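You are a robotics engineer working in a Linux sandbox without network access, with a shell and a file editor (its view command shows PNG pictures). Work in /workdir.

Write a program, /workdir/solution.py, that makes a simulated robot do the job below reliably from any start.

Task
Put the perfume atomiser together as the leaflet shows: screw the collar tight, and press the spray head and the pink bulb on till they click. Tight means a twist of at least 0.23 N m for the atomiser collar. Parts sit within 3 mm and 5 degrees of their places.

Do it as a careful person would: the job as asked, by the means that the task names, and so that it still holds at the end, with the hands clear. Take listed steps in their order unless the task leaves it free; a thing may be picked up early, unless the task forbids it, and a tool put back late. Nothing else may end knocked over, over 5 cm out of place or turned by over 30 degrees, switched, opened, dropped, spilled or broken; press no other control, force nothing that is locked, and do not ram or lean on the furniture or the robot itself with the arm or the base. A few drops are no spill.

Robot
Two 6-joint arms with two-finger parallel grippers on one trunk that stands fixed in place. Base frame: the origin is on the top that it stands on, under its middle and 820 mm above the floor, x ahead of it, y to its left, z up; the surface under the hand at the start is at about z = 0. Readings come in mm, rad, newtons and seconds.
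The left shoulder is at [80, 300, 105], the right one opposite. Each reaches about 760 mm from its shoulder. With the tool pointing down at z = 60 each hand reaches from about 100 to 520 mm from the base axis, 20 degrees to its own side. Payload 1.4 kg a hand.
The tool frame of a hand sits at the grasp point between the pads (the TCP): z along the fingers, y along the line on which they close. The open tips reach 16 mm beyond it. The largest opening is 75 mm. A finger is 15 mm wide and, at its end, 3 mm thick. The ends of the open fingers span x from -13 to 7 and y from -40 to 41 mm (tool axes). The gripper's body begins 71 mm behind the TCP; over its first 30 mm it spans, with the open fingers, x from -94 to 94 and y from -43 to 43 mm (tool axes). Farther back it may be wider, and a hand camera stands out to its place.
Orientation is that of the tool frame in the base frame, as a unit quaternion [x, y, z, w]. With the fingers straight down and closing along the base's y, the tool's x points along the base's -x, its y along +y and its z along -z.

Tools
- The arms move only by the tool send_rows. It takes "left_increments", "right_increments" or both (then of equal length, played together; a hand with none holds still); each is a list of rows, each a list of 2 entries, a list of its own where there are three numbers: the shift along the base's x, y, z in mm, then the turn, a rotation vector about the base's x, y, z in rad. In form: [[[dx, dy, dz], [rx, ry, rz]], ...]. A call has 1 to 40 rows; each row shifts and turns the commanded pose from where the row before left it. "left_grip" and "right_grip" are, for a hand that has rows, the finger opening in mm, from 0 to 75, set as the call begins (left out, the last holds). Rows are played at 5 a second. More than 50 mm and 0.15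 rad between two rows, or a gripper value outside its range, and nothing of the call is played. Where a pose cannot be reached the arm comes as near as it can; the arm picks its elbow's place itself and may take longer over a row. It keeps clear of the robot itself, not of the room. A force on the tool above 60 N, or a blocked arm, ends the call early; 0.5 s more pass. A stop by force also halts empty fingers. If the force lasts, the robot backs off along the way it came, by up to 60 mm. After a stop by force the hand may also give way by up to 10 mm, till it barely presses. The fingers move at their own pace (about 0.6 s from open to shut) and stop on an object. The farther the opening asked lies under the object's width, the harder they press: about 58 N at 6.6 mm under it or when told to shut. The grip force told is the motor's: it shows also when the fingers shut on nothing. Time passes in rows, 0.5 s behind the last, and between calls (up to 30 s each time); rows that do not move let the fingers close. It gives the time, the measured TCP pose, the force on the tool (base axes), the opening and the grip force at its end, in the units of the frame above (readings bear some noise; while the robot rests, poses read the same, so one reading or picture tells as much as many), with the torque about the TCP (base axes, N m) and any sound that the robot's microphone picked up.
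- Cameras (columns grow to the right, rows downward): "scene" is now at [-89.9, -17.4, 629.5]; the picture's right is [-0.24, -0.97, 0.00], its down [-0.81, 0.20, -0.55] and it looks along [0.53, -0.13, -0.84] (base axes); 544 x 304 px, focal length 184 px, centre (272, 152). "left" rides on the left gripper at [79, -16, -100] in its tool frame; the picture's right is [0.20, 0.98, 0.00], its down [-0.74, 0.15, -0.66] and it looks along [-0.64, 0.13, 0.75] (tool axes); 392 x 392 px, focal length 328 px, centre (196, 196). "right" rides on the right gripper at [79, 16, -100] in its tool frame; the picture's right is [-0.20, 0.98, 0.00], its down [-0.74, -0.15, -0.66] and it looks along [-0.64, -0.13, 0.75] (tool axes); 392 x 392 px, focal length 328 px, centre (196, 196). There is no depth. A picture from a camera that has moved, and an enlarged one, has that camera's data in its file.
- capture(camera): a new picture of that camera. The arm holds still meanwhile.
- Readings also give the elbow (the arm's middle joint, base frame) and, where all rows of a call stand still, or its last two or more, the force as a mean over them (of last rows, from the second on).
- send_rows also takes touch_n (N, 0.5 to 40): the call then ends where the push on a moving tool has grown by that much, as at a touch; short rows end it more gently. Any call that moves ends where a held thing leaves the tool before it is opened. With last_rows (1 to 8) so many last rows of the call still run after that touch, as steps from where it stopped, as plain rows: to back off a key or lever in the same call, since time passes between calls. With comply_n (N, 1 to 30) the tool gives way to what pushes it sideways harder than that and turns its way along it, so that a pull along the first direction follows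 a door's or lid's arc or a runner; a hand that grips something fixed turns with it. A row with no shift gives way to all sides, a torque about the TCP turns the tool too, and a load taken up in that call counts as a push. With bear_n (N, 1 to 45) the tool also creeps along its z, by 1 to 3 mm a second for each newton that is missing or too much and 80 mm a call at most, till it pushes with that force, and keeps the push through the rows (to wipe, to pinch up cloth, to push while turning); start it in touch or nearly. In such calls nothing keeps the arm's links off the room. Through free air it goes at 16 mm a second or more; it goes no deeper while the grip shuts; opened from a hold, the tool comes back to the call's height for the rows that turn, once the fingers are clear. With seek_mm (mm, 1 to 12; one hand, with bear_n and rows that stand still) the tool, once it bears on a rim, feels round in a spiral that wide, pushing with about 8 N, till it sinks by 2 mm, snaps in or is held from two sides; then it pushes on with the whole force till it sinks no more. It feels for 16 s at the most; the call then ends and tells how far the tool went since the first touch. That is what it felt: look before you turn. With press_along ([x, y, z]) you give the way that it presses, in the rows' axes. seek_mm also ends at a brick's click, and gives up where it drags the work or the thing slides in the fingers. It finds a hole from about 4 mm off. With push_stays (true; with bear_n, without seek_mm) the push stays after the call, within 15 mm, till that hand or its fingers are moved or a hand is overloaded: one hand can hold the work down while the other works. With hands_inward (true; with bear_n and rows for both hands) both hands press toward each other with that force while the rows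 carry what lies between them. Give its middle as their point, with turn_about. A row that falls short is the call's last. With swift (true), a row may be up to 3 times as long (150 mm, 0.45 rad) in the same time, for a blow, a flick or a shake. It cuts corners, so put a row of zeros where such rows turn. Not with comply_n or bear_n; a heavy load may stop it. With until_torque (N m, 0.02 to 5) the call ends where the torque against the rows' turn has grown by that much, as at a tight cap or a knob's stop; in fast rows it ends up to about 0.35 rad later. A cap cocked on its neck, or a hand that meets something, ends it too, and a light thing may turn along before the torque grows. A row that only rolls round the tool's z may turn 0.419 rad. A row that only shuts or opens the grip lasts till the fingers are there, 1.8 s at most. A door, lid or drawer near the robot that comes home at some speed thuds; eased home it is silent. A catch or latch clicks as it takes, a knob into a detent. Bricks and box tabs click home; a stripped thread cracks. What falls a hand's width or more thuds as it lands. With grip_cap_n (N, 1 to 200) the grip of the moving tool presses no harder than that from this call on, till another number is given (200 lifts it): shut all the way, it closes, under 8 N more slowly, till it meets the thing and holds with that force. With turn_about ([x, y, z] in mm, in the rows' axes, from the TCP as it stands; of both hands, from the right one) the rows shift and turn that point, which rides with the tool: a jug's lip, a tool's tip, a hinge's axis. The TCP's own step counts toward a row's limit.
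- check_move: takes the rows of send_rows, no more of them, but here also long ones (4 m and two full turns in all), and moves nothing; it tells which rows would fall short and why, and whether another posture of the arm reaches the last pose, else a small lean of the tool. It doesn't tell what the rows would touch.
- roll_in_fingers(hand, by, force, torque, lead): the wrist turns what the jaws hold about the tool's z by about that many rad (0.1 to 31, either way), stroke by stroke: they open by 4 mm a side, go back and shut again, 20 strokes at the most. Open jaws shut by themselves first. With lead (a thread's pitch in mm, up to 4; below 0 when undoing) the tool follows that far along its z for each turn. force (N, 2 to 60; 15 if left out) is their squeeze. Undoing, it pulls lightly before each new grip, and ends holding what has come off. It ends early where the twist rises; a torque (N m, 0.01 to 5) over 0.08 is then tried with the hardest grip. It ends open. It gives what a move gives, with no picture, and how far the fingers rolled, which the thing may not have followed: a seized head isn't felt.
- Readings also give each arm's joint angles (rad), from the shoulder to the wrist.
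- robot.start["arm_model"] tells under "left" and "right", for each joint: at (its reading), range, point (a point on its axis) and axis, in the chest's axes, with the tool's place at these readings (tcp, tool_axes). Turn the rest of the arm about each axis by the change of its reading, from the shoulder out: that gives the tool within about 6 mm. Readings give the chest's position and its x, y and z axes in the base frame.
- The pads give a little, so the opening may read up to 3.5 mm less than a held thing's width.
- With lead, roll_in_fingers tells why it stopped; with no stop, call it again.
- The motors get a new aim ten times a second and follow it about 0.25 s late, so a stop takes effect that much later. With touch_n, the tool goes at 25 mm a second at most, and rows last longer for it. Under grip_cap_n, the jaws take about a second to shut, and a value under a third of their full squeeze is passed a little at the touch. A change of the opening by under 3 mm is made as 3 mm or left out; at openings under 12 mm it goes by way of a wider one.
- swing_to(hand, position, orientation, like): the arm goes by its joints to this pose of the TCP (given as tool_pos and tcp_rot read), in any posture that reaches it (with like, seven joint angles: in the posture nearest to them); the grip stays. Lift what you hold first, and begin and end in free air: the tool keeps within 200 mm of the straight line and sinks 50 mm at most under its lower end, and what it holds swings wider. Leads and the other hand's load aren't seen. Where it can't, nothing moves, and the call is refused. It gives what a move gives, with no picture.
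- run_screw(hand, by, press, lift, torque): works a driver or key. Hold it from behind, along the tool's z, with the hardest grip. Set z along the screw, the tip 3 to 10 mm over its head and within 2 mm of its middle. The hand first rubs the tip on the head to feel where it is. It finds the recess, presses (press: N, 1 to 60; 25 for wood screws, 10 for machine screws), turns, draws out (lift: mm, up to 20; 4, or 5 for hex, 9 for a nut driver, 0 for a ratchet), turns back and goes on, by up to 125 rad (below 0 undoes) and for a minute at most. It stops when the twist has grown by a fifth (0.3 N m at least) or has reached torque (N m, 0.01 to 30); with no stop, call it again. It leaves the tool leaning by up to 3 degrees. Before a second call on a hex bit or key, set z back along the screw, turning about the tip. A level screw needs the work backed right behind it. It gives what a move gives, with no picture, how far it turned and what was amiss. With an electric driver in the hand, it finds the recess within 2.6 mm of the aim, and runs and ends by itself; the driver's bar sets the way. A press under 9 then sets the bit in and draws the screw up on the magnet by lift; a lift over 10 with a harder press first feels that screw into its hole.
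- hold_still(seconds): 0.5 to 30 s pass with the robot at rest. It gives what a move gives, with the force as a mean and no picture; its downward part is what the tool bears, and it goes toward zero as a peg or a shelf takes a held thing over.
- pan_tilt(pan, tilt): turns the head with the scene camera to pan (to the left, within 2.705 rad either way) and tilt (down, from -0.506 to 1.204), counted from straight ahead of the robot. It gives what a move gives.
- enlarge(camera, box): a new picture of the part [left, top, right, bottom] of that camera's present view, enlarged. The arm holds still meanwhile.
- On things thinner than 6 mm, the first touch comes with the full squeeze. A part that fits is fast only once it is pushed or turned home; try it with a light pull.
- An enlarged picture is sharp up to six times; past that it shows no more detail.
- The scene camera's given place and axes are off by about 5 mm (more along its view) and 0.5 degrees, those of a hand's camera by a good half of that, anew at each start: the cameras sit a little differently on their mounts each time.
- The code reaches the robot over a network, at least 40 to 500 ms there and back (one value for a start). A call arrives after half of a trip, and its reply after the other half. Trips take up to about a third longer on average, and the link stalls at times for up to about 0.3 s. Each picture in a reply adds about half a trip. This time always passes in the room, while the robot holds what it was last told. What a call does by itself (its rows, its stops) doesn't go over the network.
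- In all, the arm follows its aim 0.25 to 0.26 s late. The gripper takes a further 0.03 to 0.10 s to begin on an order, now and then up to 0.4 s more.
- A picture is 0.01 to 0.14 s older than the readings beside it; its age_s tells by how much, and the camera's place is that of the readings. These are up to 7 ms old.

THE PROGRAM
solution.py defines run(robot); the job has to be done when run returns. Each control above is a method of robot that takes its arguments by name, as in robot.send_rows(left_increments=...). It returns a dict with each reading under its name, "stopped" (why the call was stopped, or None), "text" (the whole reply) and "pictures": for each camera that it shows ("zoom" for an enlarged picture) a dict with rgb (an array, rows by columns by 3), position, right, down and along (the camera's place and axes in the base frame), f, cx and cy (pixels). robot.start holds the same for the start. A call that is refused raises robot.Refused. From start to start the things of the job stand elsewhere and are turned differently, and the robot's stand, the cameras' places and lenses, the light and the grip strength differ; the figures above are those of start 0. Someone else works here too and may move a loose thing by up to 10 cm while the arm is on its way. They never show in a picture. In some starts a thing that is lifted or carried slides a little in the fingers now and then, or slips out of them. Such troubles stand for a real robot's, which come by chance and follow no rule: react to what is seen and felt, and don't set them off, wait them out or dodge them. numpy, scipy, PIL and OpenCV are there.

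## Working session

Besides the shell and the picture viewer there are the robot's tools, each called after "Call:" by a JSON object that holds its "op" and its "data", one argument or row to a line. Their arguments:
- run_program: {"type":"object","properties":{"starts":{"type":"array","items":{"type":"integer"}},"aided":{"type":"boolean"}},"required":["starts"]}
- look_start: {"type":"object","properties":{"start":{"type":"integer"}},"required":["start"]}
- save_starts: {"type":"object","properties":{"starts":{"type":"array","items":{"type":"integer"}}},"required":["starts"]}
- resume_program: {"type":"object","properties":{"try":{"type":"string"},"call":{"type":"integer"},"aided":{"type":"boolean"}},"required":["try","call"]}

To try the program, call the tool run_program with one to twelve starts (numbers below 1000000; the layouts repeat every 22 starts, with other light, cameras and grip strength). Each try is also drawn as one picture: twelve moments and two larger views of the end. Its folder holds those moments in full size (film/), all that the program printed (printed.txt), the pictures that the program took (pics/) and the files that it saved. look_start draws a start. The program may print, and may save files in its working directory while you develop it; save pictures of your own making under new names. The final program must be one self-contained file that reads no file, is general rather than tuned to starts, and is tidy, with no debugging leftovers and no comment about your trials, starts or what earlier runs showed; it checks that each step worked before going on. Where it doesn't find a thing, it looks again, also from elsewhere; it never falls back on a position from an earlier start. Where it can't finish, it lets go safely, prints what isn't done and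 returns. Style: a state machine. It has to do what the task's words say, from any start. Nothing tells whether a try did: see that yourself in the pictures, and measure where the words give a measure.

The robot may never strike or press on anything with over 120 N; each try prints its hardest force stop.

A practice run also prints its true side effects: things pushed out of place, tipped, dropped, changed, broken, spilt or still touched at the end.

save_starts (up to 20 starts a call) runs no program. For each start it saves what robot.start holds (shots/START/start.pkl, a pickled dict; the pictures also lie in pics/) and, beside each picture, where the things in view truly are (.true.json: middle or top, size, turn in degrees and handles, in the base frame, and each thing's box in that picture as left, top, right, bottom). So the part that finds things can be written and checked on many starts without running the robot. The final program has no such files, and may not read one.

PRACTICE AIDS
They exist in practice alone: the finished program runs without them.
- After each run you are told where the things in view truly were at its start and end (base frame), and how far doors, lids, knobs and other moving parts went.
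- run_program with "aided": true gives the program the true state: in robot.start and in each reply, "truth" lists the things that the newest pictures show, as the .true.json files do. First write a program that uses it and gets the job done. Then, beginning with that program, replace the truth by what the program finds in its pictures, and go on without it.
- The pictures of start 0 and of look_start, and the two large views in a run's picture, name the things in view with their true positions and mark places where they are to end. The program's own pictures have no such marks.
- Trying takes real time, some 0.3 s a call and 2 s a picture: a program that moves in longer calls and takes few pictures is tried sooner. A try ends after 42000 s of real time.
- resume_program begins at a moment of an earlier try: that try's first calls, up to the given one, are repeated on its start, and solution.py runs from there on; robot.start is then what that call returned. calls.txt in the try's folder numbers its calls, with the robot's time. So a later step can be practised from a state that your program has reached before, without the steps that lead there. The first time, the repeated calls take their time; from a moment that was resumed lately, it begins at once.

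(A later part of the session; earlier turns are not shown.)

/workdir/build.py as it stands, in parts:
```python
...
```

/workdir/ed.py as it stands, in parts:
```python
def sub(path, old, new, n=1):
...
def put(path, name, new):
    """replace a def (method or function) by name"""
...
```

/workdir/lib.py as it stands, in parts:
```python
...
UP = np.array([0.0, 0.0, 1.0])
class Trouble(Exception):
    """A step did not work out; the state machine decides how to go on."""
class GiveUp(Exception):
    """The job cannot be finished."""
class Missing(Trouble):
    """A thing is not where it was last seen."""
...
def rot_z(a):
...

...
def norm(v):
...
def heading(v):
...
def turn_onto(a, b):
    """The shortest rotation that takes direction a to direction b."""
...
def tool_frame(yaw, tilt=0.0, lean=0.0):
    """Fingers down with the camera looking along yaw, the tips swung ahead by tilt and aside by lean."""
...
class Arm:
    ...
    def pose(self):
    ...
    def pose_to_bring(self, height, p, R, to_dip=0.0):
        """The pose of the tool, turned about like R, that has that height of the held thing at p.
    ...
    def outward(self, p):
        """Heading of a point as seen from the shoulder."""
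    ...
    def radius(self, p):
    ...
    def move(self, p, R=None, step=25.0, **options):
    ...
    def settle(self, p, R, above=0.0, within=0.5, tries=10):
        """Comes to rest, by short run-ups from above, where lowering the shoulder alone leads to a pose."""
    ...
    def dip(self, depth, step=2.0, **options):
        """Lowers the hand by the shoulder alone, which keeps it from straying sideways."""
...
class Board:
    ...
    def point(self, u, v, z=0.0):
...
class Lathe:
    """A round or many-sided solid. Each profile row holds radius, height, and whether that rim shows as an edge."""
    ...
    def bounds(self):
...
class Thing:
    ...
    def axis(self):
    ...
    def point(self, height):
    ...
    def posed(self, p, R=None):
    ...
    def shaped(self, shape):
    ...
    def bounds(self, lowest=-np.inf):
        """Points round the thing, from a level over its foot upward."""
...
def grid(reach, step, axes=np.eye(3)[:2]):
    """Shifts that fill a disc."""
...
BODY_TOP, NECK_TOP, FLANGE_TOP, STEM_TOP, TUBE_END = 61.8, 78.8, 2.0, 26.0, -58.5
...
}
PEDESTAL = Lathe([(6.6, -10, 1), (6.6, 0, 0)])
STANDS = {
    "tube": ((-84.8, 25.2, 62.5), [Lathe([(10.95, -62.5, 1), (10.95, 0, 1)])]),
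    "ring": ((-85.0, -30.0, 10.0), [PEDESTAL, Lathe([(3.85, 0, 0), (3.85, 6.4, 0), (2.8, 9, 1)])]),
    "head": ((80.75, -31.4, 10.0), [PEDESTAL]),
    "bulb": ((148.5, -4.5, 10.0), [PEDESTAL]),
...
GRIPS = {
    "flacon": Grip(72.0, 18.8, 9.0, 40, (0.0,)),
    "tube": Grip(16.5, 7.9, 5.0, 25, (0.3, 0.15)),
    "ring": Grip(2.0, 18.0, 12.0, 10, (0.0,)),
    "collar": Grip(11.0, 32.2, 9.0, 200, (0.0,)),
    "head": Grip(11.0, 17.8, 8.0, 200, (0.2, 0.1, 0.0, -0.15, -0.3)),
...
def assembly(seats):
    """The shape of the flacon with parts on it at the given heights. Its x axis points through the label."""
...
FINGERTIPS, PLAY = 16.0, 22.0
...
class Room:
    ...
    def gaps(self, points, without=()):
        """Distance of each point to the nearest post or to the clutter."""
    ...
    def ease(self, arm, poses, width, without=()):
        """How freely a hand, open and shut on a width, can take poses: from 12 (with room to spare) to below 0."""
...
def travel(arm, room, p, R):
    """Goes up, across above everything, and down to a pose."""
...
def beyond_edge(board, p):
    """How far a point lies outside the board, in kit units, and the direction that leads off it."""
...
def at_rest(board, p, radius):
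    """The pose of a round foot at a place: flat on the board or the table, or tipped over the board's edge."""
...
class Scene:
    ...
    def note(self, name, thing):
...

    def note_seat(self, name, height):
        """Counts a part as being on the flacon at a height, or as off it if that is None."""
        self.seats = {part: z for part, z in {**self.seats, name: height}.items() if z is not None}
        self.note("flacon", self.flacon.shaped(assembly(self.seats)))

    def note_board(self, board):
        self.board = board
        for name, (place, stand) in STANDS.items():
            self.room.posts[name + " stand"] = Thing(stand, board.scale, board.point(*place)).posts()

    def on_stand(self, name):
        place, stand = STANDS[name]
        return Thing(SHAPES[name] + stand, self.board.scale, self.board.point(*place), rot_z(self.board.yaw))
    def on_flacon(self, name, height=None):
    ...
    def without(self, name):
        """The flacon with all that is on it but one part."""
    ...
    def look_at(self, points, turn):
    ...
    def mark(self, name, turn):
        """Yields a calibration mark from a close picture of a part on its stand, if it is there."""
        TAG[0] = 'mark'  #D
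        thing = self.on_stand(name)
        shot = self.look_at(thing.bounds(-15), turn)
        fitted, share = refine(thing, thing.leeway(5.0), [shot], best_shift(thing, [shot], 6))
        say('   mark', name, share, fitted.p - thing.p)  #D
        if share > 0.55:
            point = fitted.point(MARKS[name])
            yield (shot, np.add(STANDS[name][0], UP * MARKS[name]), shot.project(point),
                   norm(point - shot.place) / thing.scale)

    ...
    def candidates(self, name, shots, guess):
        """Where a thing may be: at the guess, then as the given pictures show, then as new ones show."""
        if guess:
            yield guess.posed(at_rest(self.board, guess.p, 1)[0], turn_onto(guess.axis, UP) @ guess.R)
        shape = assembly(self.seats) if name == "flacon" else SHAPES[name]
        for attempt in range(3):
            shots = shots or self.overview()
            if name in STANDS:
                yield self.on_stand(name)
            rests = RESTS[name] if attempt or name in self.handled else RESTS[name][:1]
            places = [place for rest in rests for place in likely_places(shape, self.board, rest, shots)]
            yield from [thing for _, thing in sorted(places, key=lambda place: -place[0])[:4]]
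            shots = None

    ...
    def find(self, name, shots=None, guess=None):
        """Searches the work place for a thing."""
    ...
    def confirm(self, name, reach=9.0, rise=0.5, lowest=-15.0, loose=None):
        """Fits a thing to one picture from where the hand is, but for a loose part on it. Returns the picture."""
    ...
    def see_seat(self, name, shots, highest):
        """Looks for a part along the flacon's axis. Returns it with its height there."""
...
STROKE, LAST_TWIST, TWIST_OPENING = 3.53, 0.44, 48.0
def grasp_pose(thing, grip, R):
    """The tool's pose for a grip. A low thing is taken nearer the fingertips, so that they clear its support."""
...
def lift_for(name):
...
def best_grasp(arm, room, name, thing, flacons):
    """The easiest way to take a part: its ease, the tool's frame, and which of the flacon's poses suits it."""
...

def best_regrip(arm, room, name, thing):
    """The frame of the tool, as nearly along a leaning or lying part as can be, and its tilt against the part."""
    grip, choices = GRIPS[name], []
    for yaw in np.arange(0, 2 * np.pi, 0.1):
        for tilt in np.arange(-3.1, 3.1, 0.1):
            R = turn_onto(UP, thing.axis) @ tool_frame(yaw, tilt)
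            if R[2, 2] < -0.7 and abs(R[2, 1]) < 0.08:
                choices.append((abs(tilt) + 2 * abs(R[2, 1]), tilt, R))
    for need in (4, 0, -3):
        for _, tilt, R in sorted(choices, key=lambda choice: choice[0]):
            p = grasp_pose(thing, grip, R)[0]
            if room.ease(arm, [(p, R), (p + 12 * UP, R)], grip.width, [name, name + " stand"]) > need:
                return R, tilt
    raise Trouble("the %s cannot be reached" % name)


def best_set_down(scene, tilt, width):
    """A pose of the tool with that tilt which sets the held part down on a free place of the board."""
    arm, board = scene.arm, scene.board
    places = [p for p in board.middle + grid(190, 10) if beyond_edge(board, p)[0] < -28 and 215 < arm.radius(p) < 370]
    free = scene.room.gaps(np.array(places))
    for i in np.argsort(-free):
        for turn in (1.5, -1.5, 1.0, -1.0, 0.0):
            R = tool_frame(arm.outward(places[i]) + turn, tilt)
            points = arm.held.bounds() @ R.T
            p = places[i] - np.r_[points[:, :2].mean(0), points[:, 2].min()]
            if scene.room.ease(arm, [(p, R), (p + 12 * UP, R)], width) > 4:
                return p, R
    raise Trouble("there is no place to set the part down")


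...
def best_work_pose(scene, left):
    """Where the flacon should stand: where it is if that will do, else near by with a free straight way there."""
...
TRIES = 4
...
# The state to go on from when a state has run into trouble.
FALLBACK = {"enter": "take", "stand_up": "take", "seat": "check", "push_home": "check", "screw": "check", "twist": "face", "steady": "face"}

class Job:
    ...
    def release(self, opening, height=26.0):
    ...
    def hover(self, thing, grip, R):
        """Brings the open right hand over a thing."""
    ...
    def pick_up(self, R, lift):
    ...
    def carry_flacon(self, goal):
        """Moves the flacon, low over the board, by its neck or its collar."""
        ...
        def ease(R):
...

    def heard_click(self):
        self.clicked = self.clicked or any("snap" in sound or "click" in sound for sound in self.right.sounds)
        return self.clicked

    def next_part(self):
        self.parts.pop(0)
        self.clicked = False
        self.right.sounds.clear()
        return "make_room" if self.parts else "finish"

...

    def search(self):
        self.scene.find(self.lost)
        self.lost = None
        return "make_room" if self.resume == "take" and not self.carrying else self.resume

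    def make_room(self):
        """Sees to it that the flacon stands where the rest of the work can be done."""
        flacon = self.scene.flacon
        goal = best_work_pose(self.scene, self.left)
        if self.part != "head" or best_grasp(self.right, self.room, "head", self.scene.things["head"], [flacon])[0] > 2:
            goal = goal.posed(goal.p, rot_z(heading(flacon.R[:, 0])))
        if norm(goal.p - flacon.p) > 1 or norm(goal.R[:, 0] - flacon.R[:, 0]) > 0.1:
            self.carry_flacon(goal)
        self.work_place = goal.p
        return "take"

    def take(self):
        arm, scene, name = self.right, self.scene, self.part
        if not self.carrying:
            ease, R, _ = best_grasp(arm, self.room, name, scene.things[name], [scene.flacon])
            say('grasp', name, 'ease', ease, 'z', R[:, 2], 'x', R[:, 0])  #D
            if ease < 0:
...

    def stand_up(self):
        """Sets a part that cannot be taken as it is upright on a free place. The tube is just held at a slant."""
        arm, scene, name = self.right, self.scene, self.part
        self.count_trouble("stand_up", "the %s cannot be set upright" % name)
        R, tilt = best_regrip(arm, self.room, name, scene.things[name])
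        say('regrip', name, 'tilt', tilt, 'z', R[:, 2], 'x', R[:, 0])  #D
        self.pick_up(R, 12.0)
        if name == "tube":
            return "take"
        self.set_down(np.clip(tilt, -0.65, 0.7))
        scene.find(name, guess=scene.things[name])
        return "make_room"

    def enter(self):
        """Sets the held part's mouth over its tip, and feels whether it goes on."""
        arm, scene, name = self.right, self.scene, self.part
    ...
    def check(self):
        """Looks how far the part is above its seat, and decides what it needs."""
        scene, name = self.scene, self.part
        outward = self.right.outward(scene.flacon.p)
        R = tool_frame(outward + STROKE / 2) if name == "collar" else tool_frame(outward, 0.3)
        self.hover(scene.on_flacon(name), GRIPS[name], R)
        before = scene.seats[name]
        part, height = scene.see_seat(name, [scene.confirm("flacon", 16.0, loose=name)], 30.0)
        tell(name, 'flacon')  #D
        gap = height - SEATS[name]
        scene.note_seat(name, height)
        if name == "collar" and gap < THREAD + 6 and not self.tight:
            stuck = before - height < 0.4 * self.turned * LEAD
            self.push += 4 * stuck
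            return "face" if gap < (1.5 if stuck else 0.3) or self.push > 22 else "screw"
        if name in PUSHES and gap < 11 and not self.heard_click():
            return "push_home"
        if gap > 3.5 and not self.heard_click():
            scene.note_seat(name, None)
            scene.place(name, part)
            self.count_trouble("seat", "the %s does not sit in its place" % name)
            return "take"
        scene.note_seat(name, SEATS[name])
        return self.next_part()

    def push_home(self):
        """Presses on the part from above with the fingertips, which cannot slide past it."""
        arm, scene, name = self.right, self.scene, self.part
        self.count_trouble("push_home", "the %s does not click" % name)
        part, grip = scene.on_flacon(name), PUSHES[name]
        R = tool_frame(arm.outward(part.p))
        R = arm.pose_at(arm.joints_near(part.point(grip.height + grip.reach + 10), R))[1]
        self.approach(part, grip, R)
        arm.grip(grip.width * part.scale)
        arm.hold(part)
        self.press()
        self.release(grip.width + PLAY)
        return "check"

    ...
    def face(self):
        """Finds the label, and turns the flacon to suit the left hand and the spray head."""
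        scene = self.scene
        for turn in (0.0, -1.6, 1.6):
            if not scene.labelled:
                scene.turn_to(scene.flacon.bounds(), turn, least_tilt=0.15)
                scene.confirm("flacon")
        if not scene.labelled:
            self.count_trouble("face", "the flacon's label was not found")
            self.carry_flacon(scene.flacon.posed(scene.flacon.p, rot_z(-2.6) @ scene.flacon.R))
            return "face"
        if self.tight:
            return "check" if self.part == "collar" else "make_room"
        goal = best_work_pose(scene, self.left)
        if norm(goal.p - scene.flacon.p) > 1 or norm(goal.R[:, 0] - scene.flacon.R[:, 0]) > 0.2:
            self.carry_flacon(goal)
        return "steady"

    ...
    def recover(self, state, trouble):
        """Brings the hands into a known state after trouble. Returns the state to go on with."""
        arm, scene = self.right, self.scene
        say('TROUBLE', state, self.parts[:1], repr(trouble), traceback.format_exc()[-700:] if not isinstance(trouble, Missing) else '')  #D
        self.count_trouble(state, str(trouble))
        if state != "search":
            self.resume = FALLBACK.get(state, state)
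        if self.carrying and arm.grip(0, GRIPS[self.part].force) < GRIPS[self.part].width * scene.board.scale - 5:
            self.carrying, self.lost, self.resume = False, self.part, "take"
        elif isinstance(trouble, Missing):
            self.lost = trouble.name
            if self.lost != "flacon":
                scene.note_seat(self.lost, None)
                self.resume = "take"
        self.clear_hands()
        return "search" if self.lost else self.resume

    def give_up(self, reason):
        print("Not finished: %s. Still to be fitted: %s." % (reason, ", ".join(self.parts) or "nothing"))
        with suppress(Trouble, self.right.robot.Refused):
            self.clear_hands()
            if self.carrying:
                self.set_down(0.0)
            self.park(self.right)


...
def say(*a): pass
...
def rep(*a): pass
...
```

View /workdir/v/a.png

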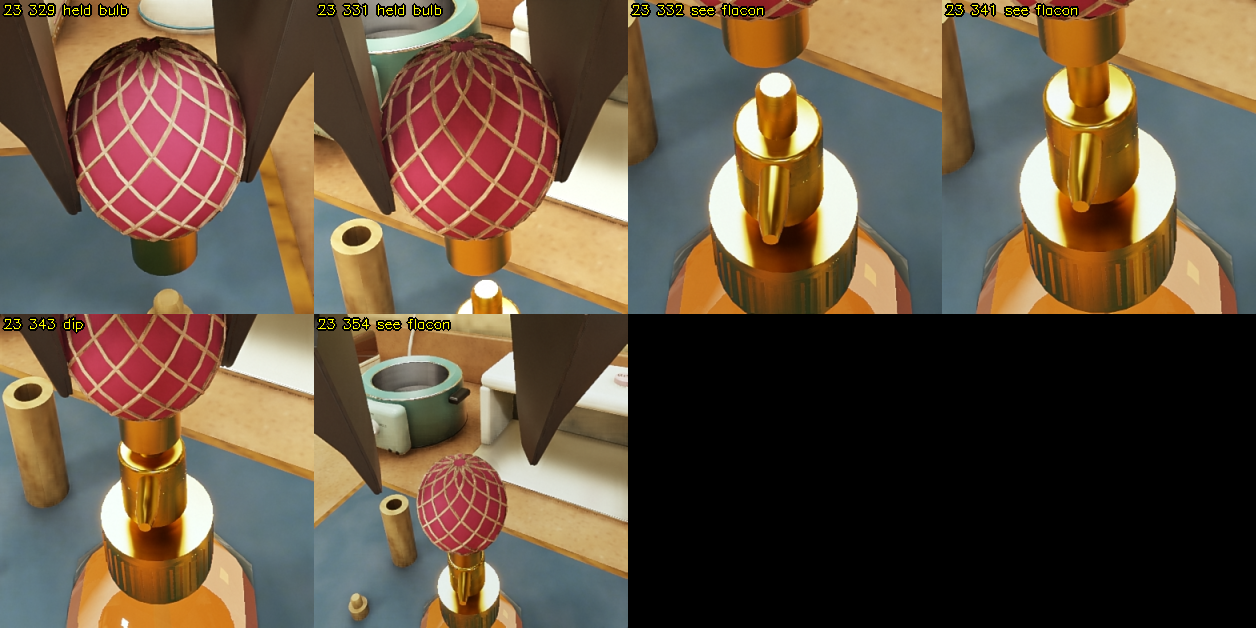

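```bash
cd /workdir && cat > e1.py <<'E'
from ed import *
sub('f_', '''PEDESTAL = Lathe([(6.6, -10, 1), (6.6, 0, 0)])''', '''PEG = [Lathe([(6.6, -10, 1), (6.6, 0, 0)]), Lathe([(3.85, 0, 0), (3.85, 6.4, 0), (2.8, 9, 1)])]''')
sub('f_', '''[PEDESTAL, Lathe([(3.85, 0, 0), (3.85, 6.4, 0), (2.8, 9, 1)])]),''', '''PEG),''')
sub('f_', '[PEDESTAL]', 'PEG', 2)
put('k_1', 'best_regrip', '''
def best_regrip(arm, room, name, thing):
    """The frame of the tool that is as nearly along a leaning or lying part as can be."""
    grip, choices = GRIPS[name], []
    for yaw in np.arange(0, 2 * np.pi, 0.1):
        for tilt in np.arange(-3.1, 3.1, 0.1):
            R = turn_onto(UP, thing.axis) @ tool_frame(yaw, tilt)
            if R[2, 2] < -0.7 and abs(R[2, 1]) < 0.08:
                choices.append((abs(tilt) + 2 * abs(R[2, 1]), R))
    for need in (4, 0):
        for _, R in sorted(choices, key=lambda choice: choice[0]):
            p = grasp_pose(thing, grip, R)[0]
            if room.ease(arm, [(p, R), (p + 12 * UP, R)], grip.width, [name]) > need:
                return R
    raise Trouble("the %s cannot be reached" % name)
''')
put('k_1', 'best_set_down', '''
def best_set_down(scene, name):
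    """The pose of the tool that stands the held part on a free place of the board, or the tube in its holder."""
    arm, board = scene.arm, scene.board
    places = [p for p in board.middle + grid(190, 10) if beyond_edge(board, p)[0] < -28 and 215 < arm.radius(p) < 370]
    places = np.array([scene.on_stand(name).point(TUBE_END)] if name == "tube" else places)
    tilt = np.clip(np.arctan2(-arm.held.axis[0], -arm.held.axis[2]), -0.65, 0.7)
    for place in places[np.argsort(-scene.room.gaps(places))]:
        for turn in (1.5, -1.5, 1.0, -1.0, 0.5, -0.5, 0.0):
            R = tool_frame(arm.outward(place) + turn, tilt)
            points = arm.held.bounds() @ R.T
            p = place - np.r_[points[:, :2].mean(0), points[:, 2].min()]
            if name == "tube":
                p, R = arm.pose_to_bring(TUBE_END, place, R)
            poses = [(p, R), (p + lift_for(name) * UP, R)]
            if scene.room.ease(arm, poses, GRIPS[name].width, [name + " stand"]) > 4:
                return p, R
    raise Trouble("there is no place to set the %s down" % name)
''')
put('k_2', 'set_down', '''
    def set_down(self):
        arm, name = self.right, self.part
        p, R = best_set_down(self.scene, name)
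        travel(arm, self.room, p + lift_for(name) * UP, R)
        arm.settle(p + (lift_for(name) - 6) * UP, R, within=1.5)
        arm.move(p + 4 * UP, R, step=4)
        arm.dip(arm.pose[0][2] - p[2] + 0.5, 1.5)
        rep(arm, 'set down')  #D
        self.scene.place(name, self.scene.on_stand(name) if name == "tube" else arm.load)
        self.release(GRIPS[name].width + PLAY, 50.0)
''')
put('k_2', 'search', '''
    def search(self):
        self.scene.find(self.lost)
        self.lost = None
        return "make_room" if self.resume == "take" else self.resume
''')
put('k_2', 'make_room', '''
    def make_room(self):
        """Sees to it that the flacon stands where the rest of the work can be done."""
        scene, flacon = self.scene, self.scene.flacon
        if self.part == "head" and not scene.labelled:
            return "put_away" if self.carrying else "face"
        goal = best_work_pose(scene, self.left)
        if self.part != "head" or best_grasp(self.right, self.room, "head", scene.things["head"], [flacon])[0] > 2:
            goal = goal.posed(goal.p, rot_z(heading(flacon.R[:, 0])))
        if norm(goal.p - flacon.p) > 1 or norm(goal.R[:, 0] - flacon.R[:, 0]) > 0.1:
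            if self.carrying:
                return "put_away"
            self.carry_flacon(goal)
        self.work_place = goal.p
        return "take"
''')
put('k_2', 'stand_up', '''
    def stand_up(self):
        """Takes up a part that cannot be gripped as usual, to set it down upright. The tube is just held at a slant."""
        name = self.part
        self.count_trouble("the %s cannot be set upright" % name)
        R = best_regrip(self.right, self.room, name, self.scene.things[name])
        say('regrip', name, 'z', R[:, 2], 'x', R[:, 0])  #D
        self.pick_up(R, 12.0)
        return "take" if name == "tube" else "put_away"

    def put_away(self):
        self.set_down()
        self.scene.find(self.part, guess=self.scene.things[self.part])
        return "make_room"
''')
put('k_2', 'count_trouble', '''
    def count_trouble(self, reason, state=None):
        key = state or reason, len(self.parts)
        self.troubles[key] += 1
        if self.troubles[key] > TRIES:
            raise GiveUp(reason)
''')
sub('k_2', 'self.count_trouble("seat", ', 'self.count_trouble(')
sub('k_2', 'self.count_trouble("push_home", ', 'self.count_trouble(')
sub('k_2', 'self.count_trouble("face", ', 'self.count_trouble(')
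sub('k_2', 'self.count_trouble(state, str(trouble))', 'self.count_trouble(str(trouble), state)')
sub('k_2', 'self.set_down(0.0)', 'self.set_down()')
sub('k_2', '''FALLBACK = {"enter": "take", "stand_up": "take", "seat": "check", "push_home": "check", "screw": "check", "twist": "face", "steady": "face"}''',
'''FALLBACK = {"enter": "take", "stand_up": "take", "put_away": "take", "steady": "face", "twist": "face",
            "seat": "check", "push_home": "check", "screw": "check"}''')
sub('j_', '''            yield guess.posed(at_rest(self.board, guess.p, 1)[0], turn_onto(guess.axis, UP) @ guess.R)''',
'''            foot = guess.p if name == "tube" else at_rest(self.board, guess.p, 1)[0]
            yield guess.posed(foot, turn_onto(guess.axis, UP) @ guess.R)''')
sub('k_2', '''            if self.lost != "flacon":
                scene.note_seat(self.lost, None)
                self.resume = "take"
''', '''            if self.lost in scene.seats:
                scene.unseat(self.lost)
            if self.lost != "flacon":
                self.resume = "take"
''')
sub('k_2', '''            scene.note_seat(name, None)
            scene.place(name, part)
''', '''            scene.unseat(name, part)
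''')
put('j_', 'note_seat', '''
    def note_seat(self, name, height):
        """Counts a part as being on the flacon at a height."""
        self.seats[name] = height
        self.note("flacon", self.flacon.shaped(assembly(self.seats)))

    def unseat(self, name, part=None):
        """Counts a part on the flacon as a loose thing again."""
        self.place(name, part or self.on_flacon(name))
        self.note("flacon", self.without(name))
        del self.seats[name]
''')
sub('k_2', '''        outward = self.right.outward(scene.flacon.p)
        R = tool_frame(outward + STROKE / 2) if name == "collar" else tool_frame(outward, 0.3)
        self.hover(scene.on_flacon(name), GRIPS[name], R)
        before = scene.seats[name]
        part, height = scene.see_seat(name, [scene.confirm("flacon", 16.0, loose=name)], 30.0)
''', '''        before = scene.seats[name]
        part, height = self.look_at_seat()
''')
sub('k_2', '''    def heard_click(self):''', '''    def look_at_seat(self):
        """Hovers over the part last put on, from other sides too if it does not show. Returns it with its height."""
        scene, name = self.scene, self.part
        for aside in (0.0, -0.6, -1.2):
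            yaw = self.right.outward(scene.flacon.p) + aside
            R = tool_frame(yaw + STROKE / 2) if name == "collar" else tool_frame(yaw, 0.3)
            self.hover(scene.on_flacon(name), GRIPS[name], R)
            shot = scene.confirm("flacon", 16.0, loose=name)
            with suppress(Missing):
                return scene.see_seat(name, [shot], 30.0)
        raise Missing(name)

    def heard_click(self):''')
sub('j_', '''        thing = self.on_stand(name)
        shot = self.look_at(thing.bounds(-15), turn)
        fitted''', '''        thing = self.on_stand(name)
        try:
            shot = self.look_at(thing.bounds(-15), turn)
        except Trouble:
            return
        fitted''')
E
python3 e1.py && python3 build.py
```

```text
(no output)
```

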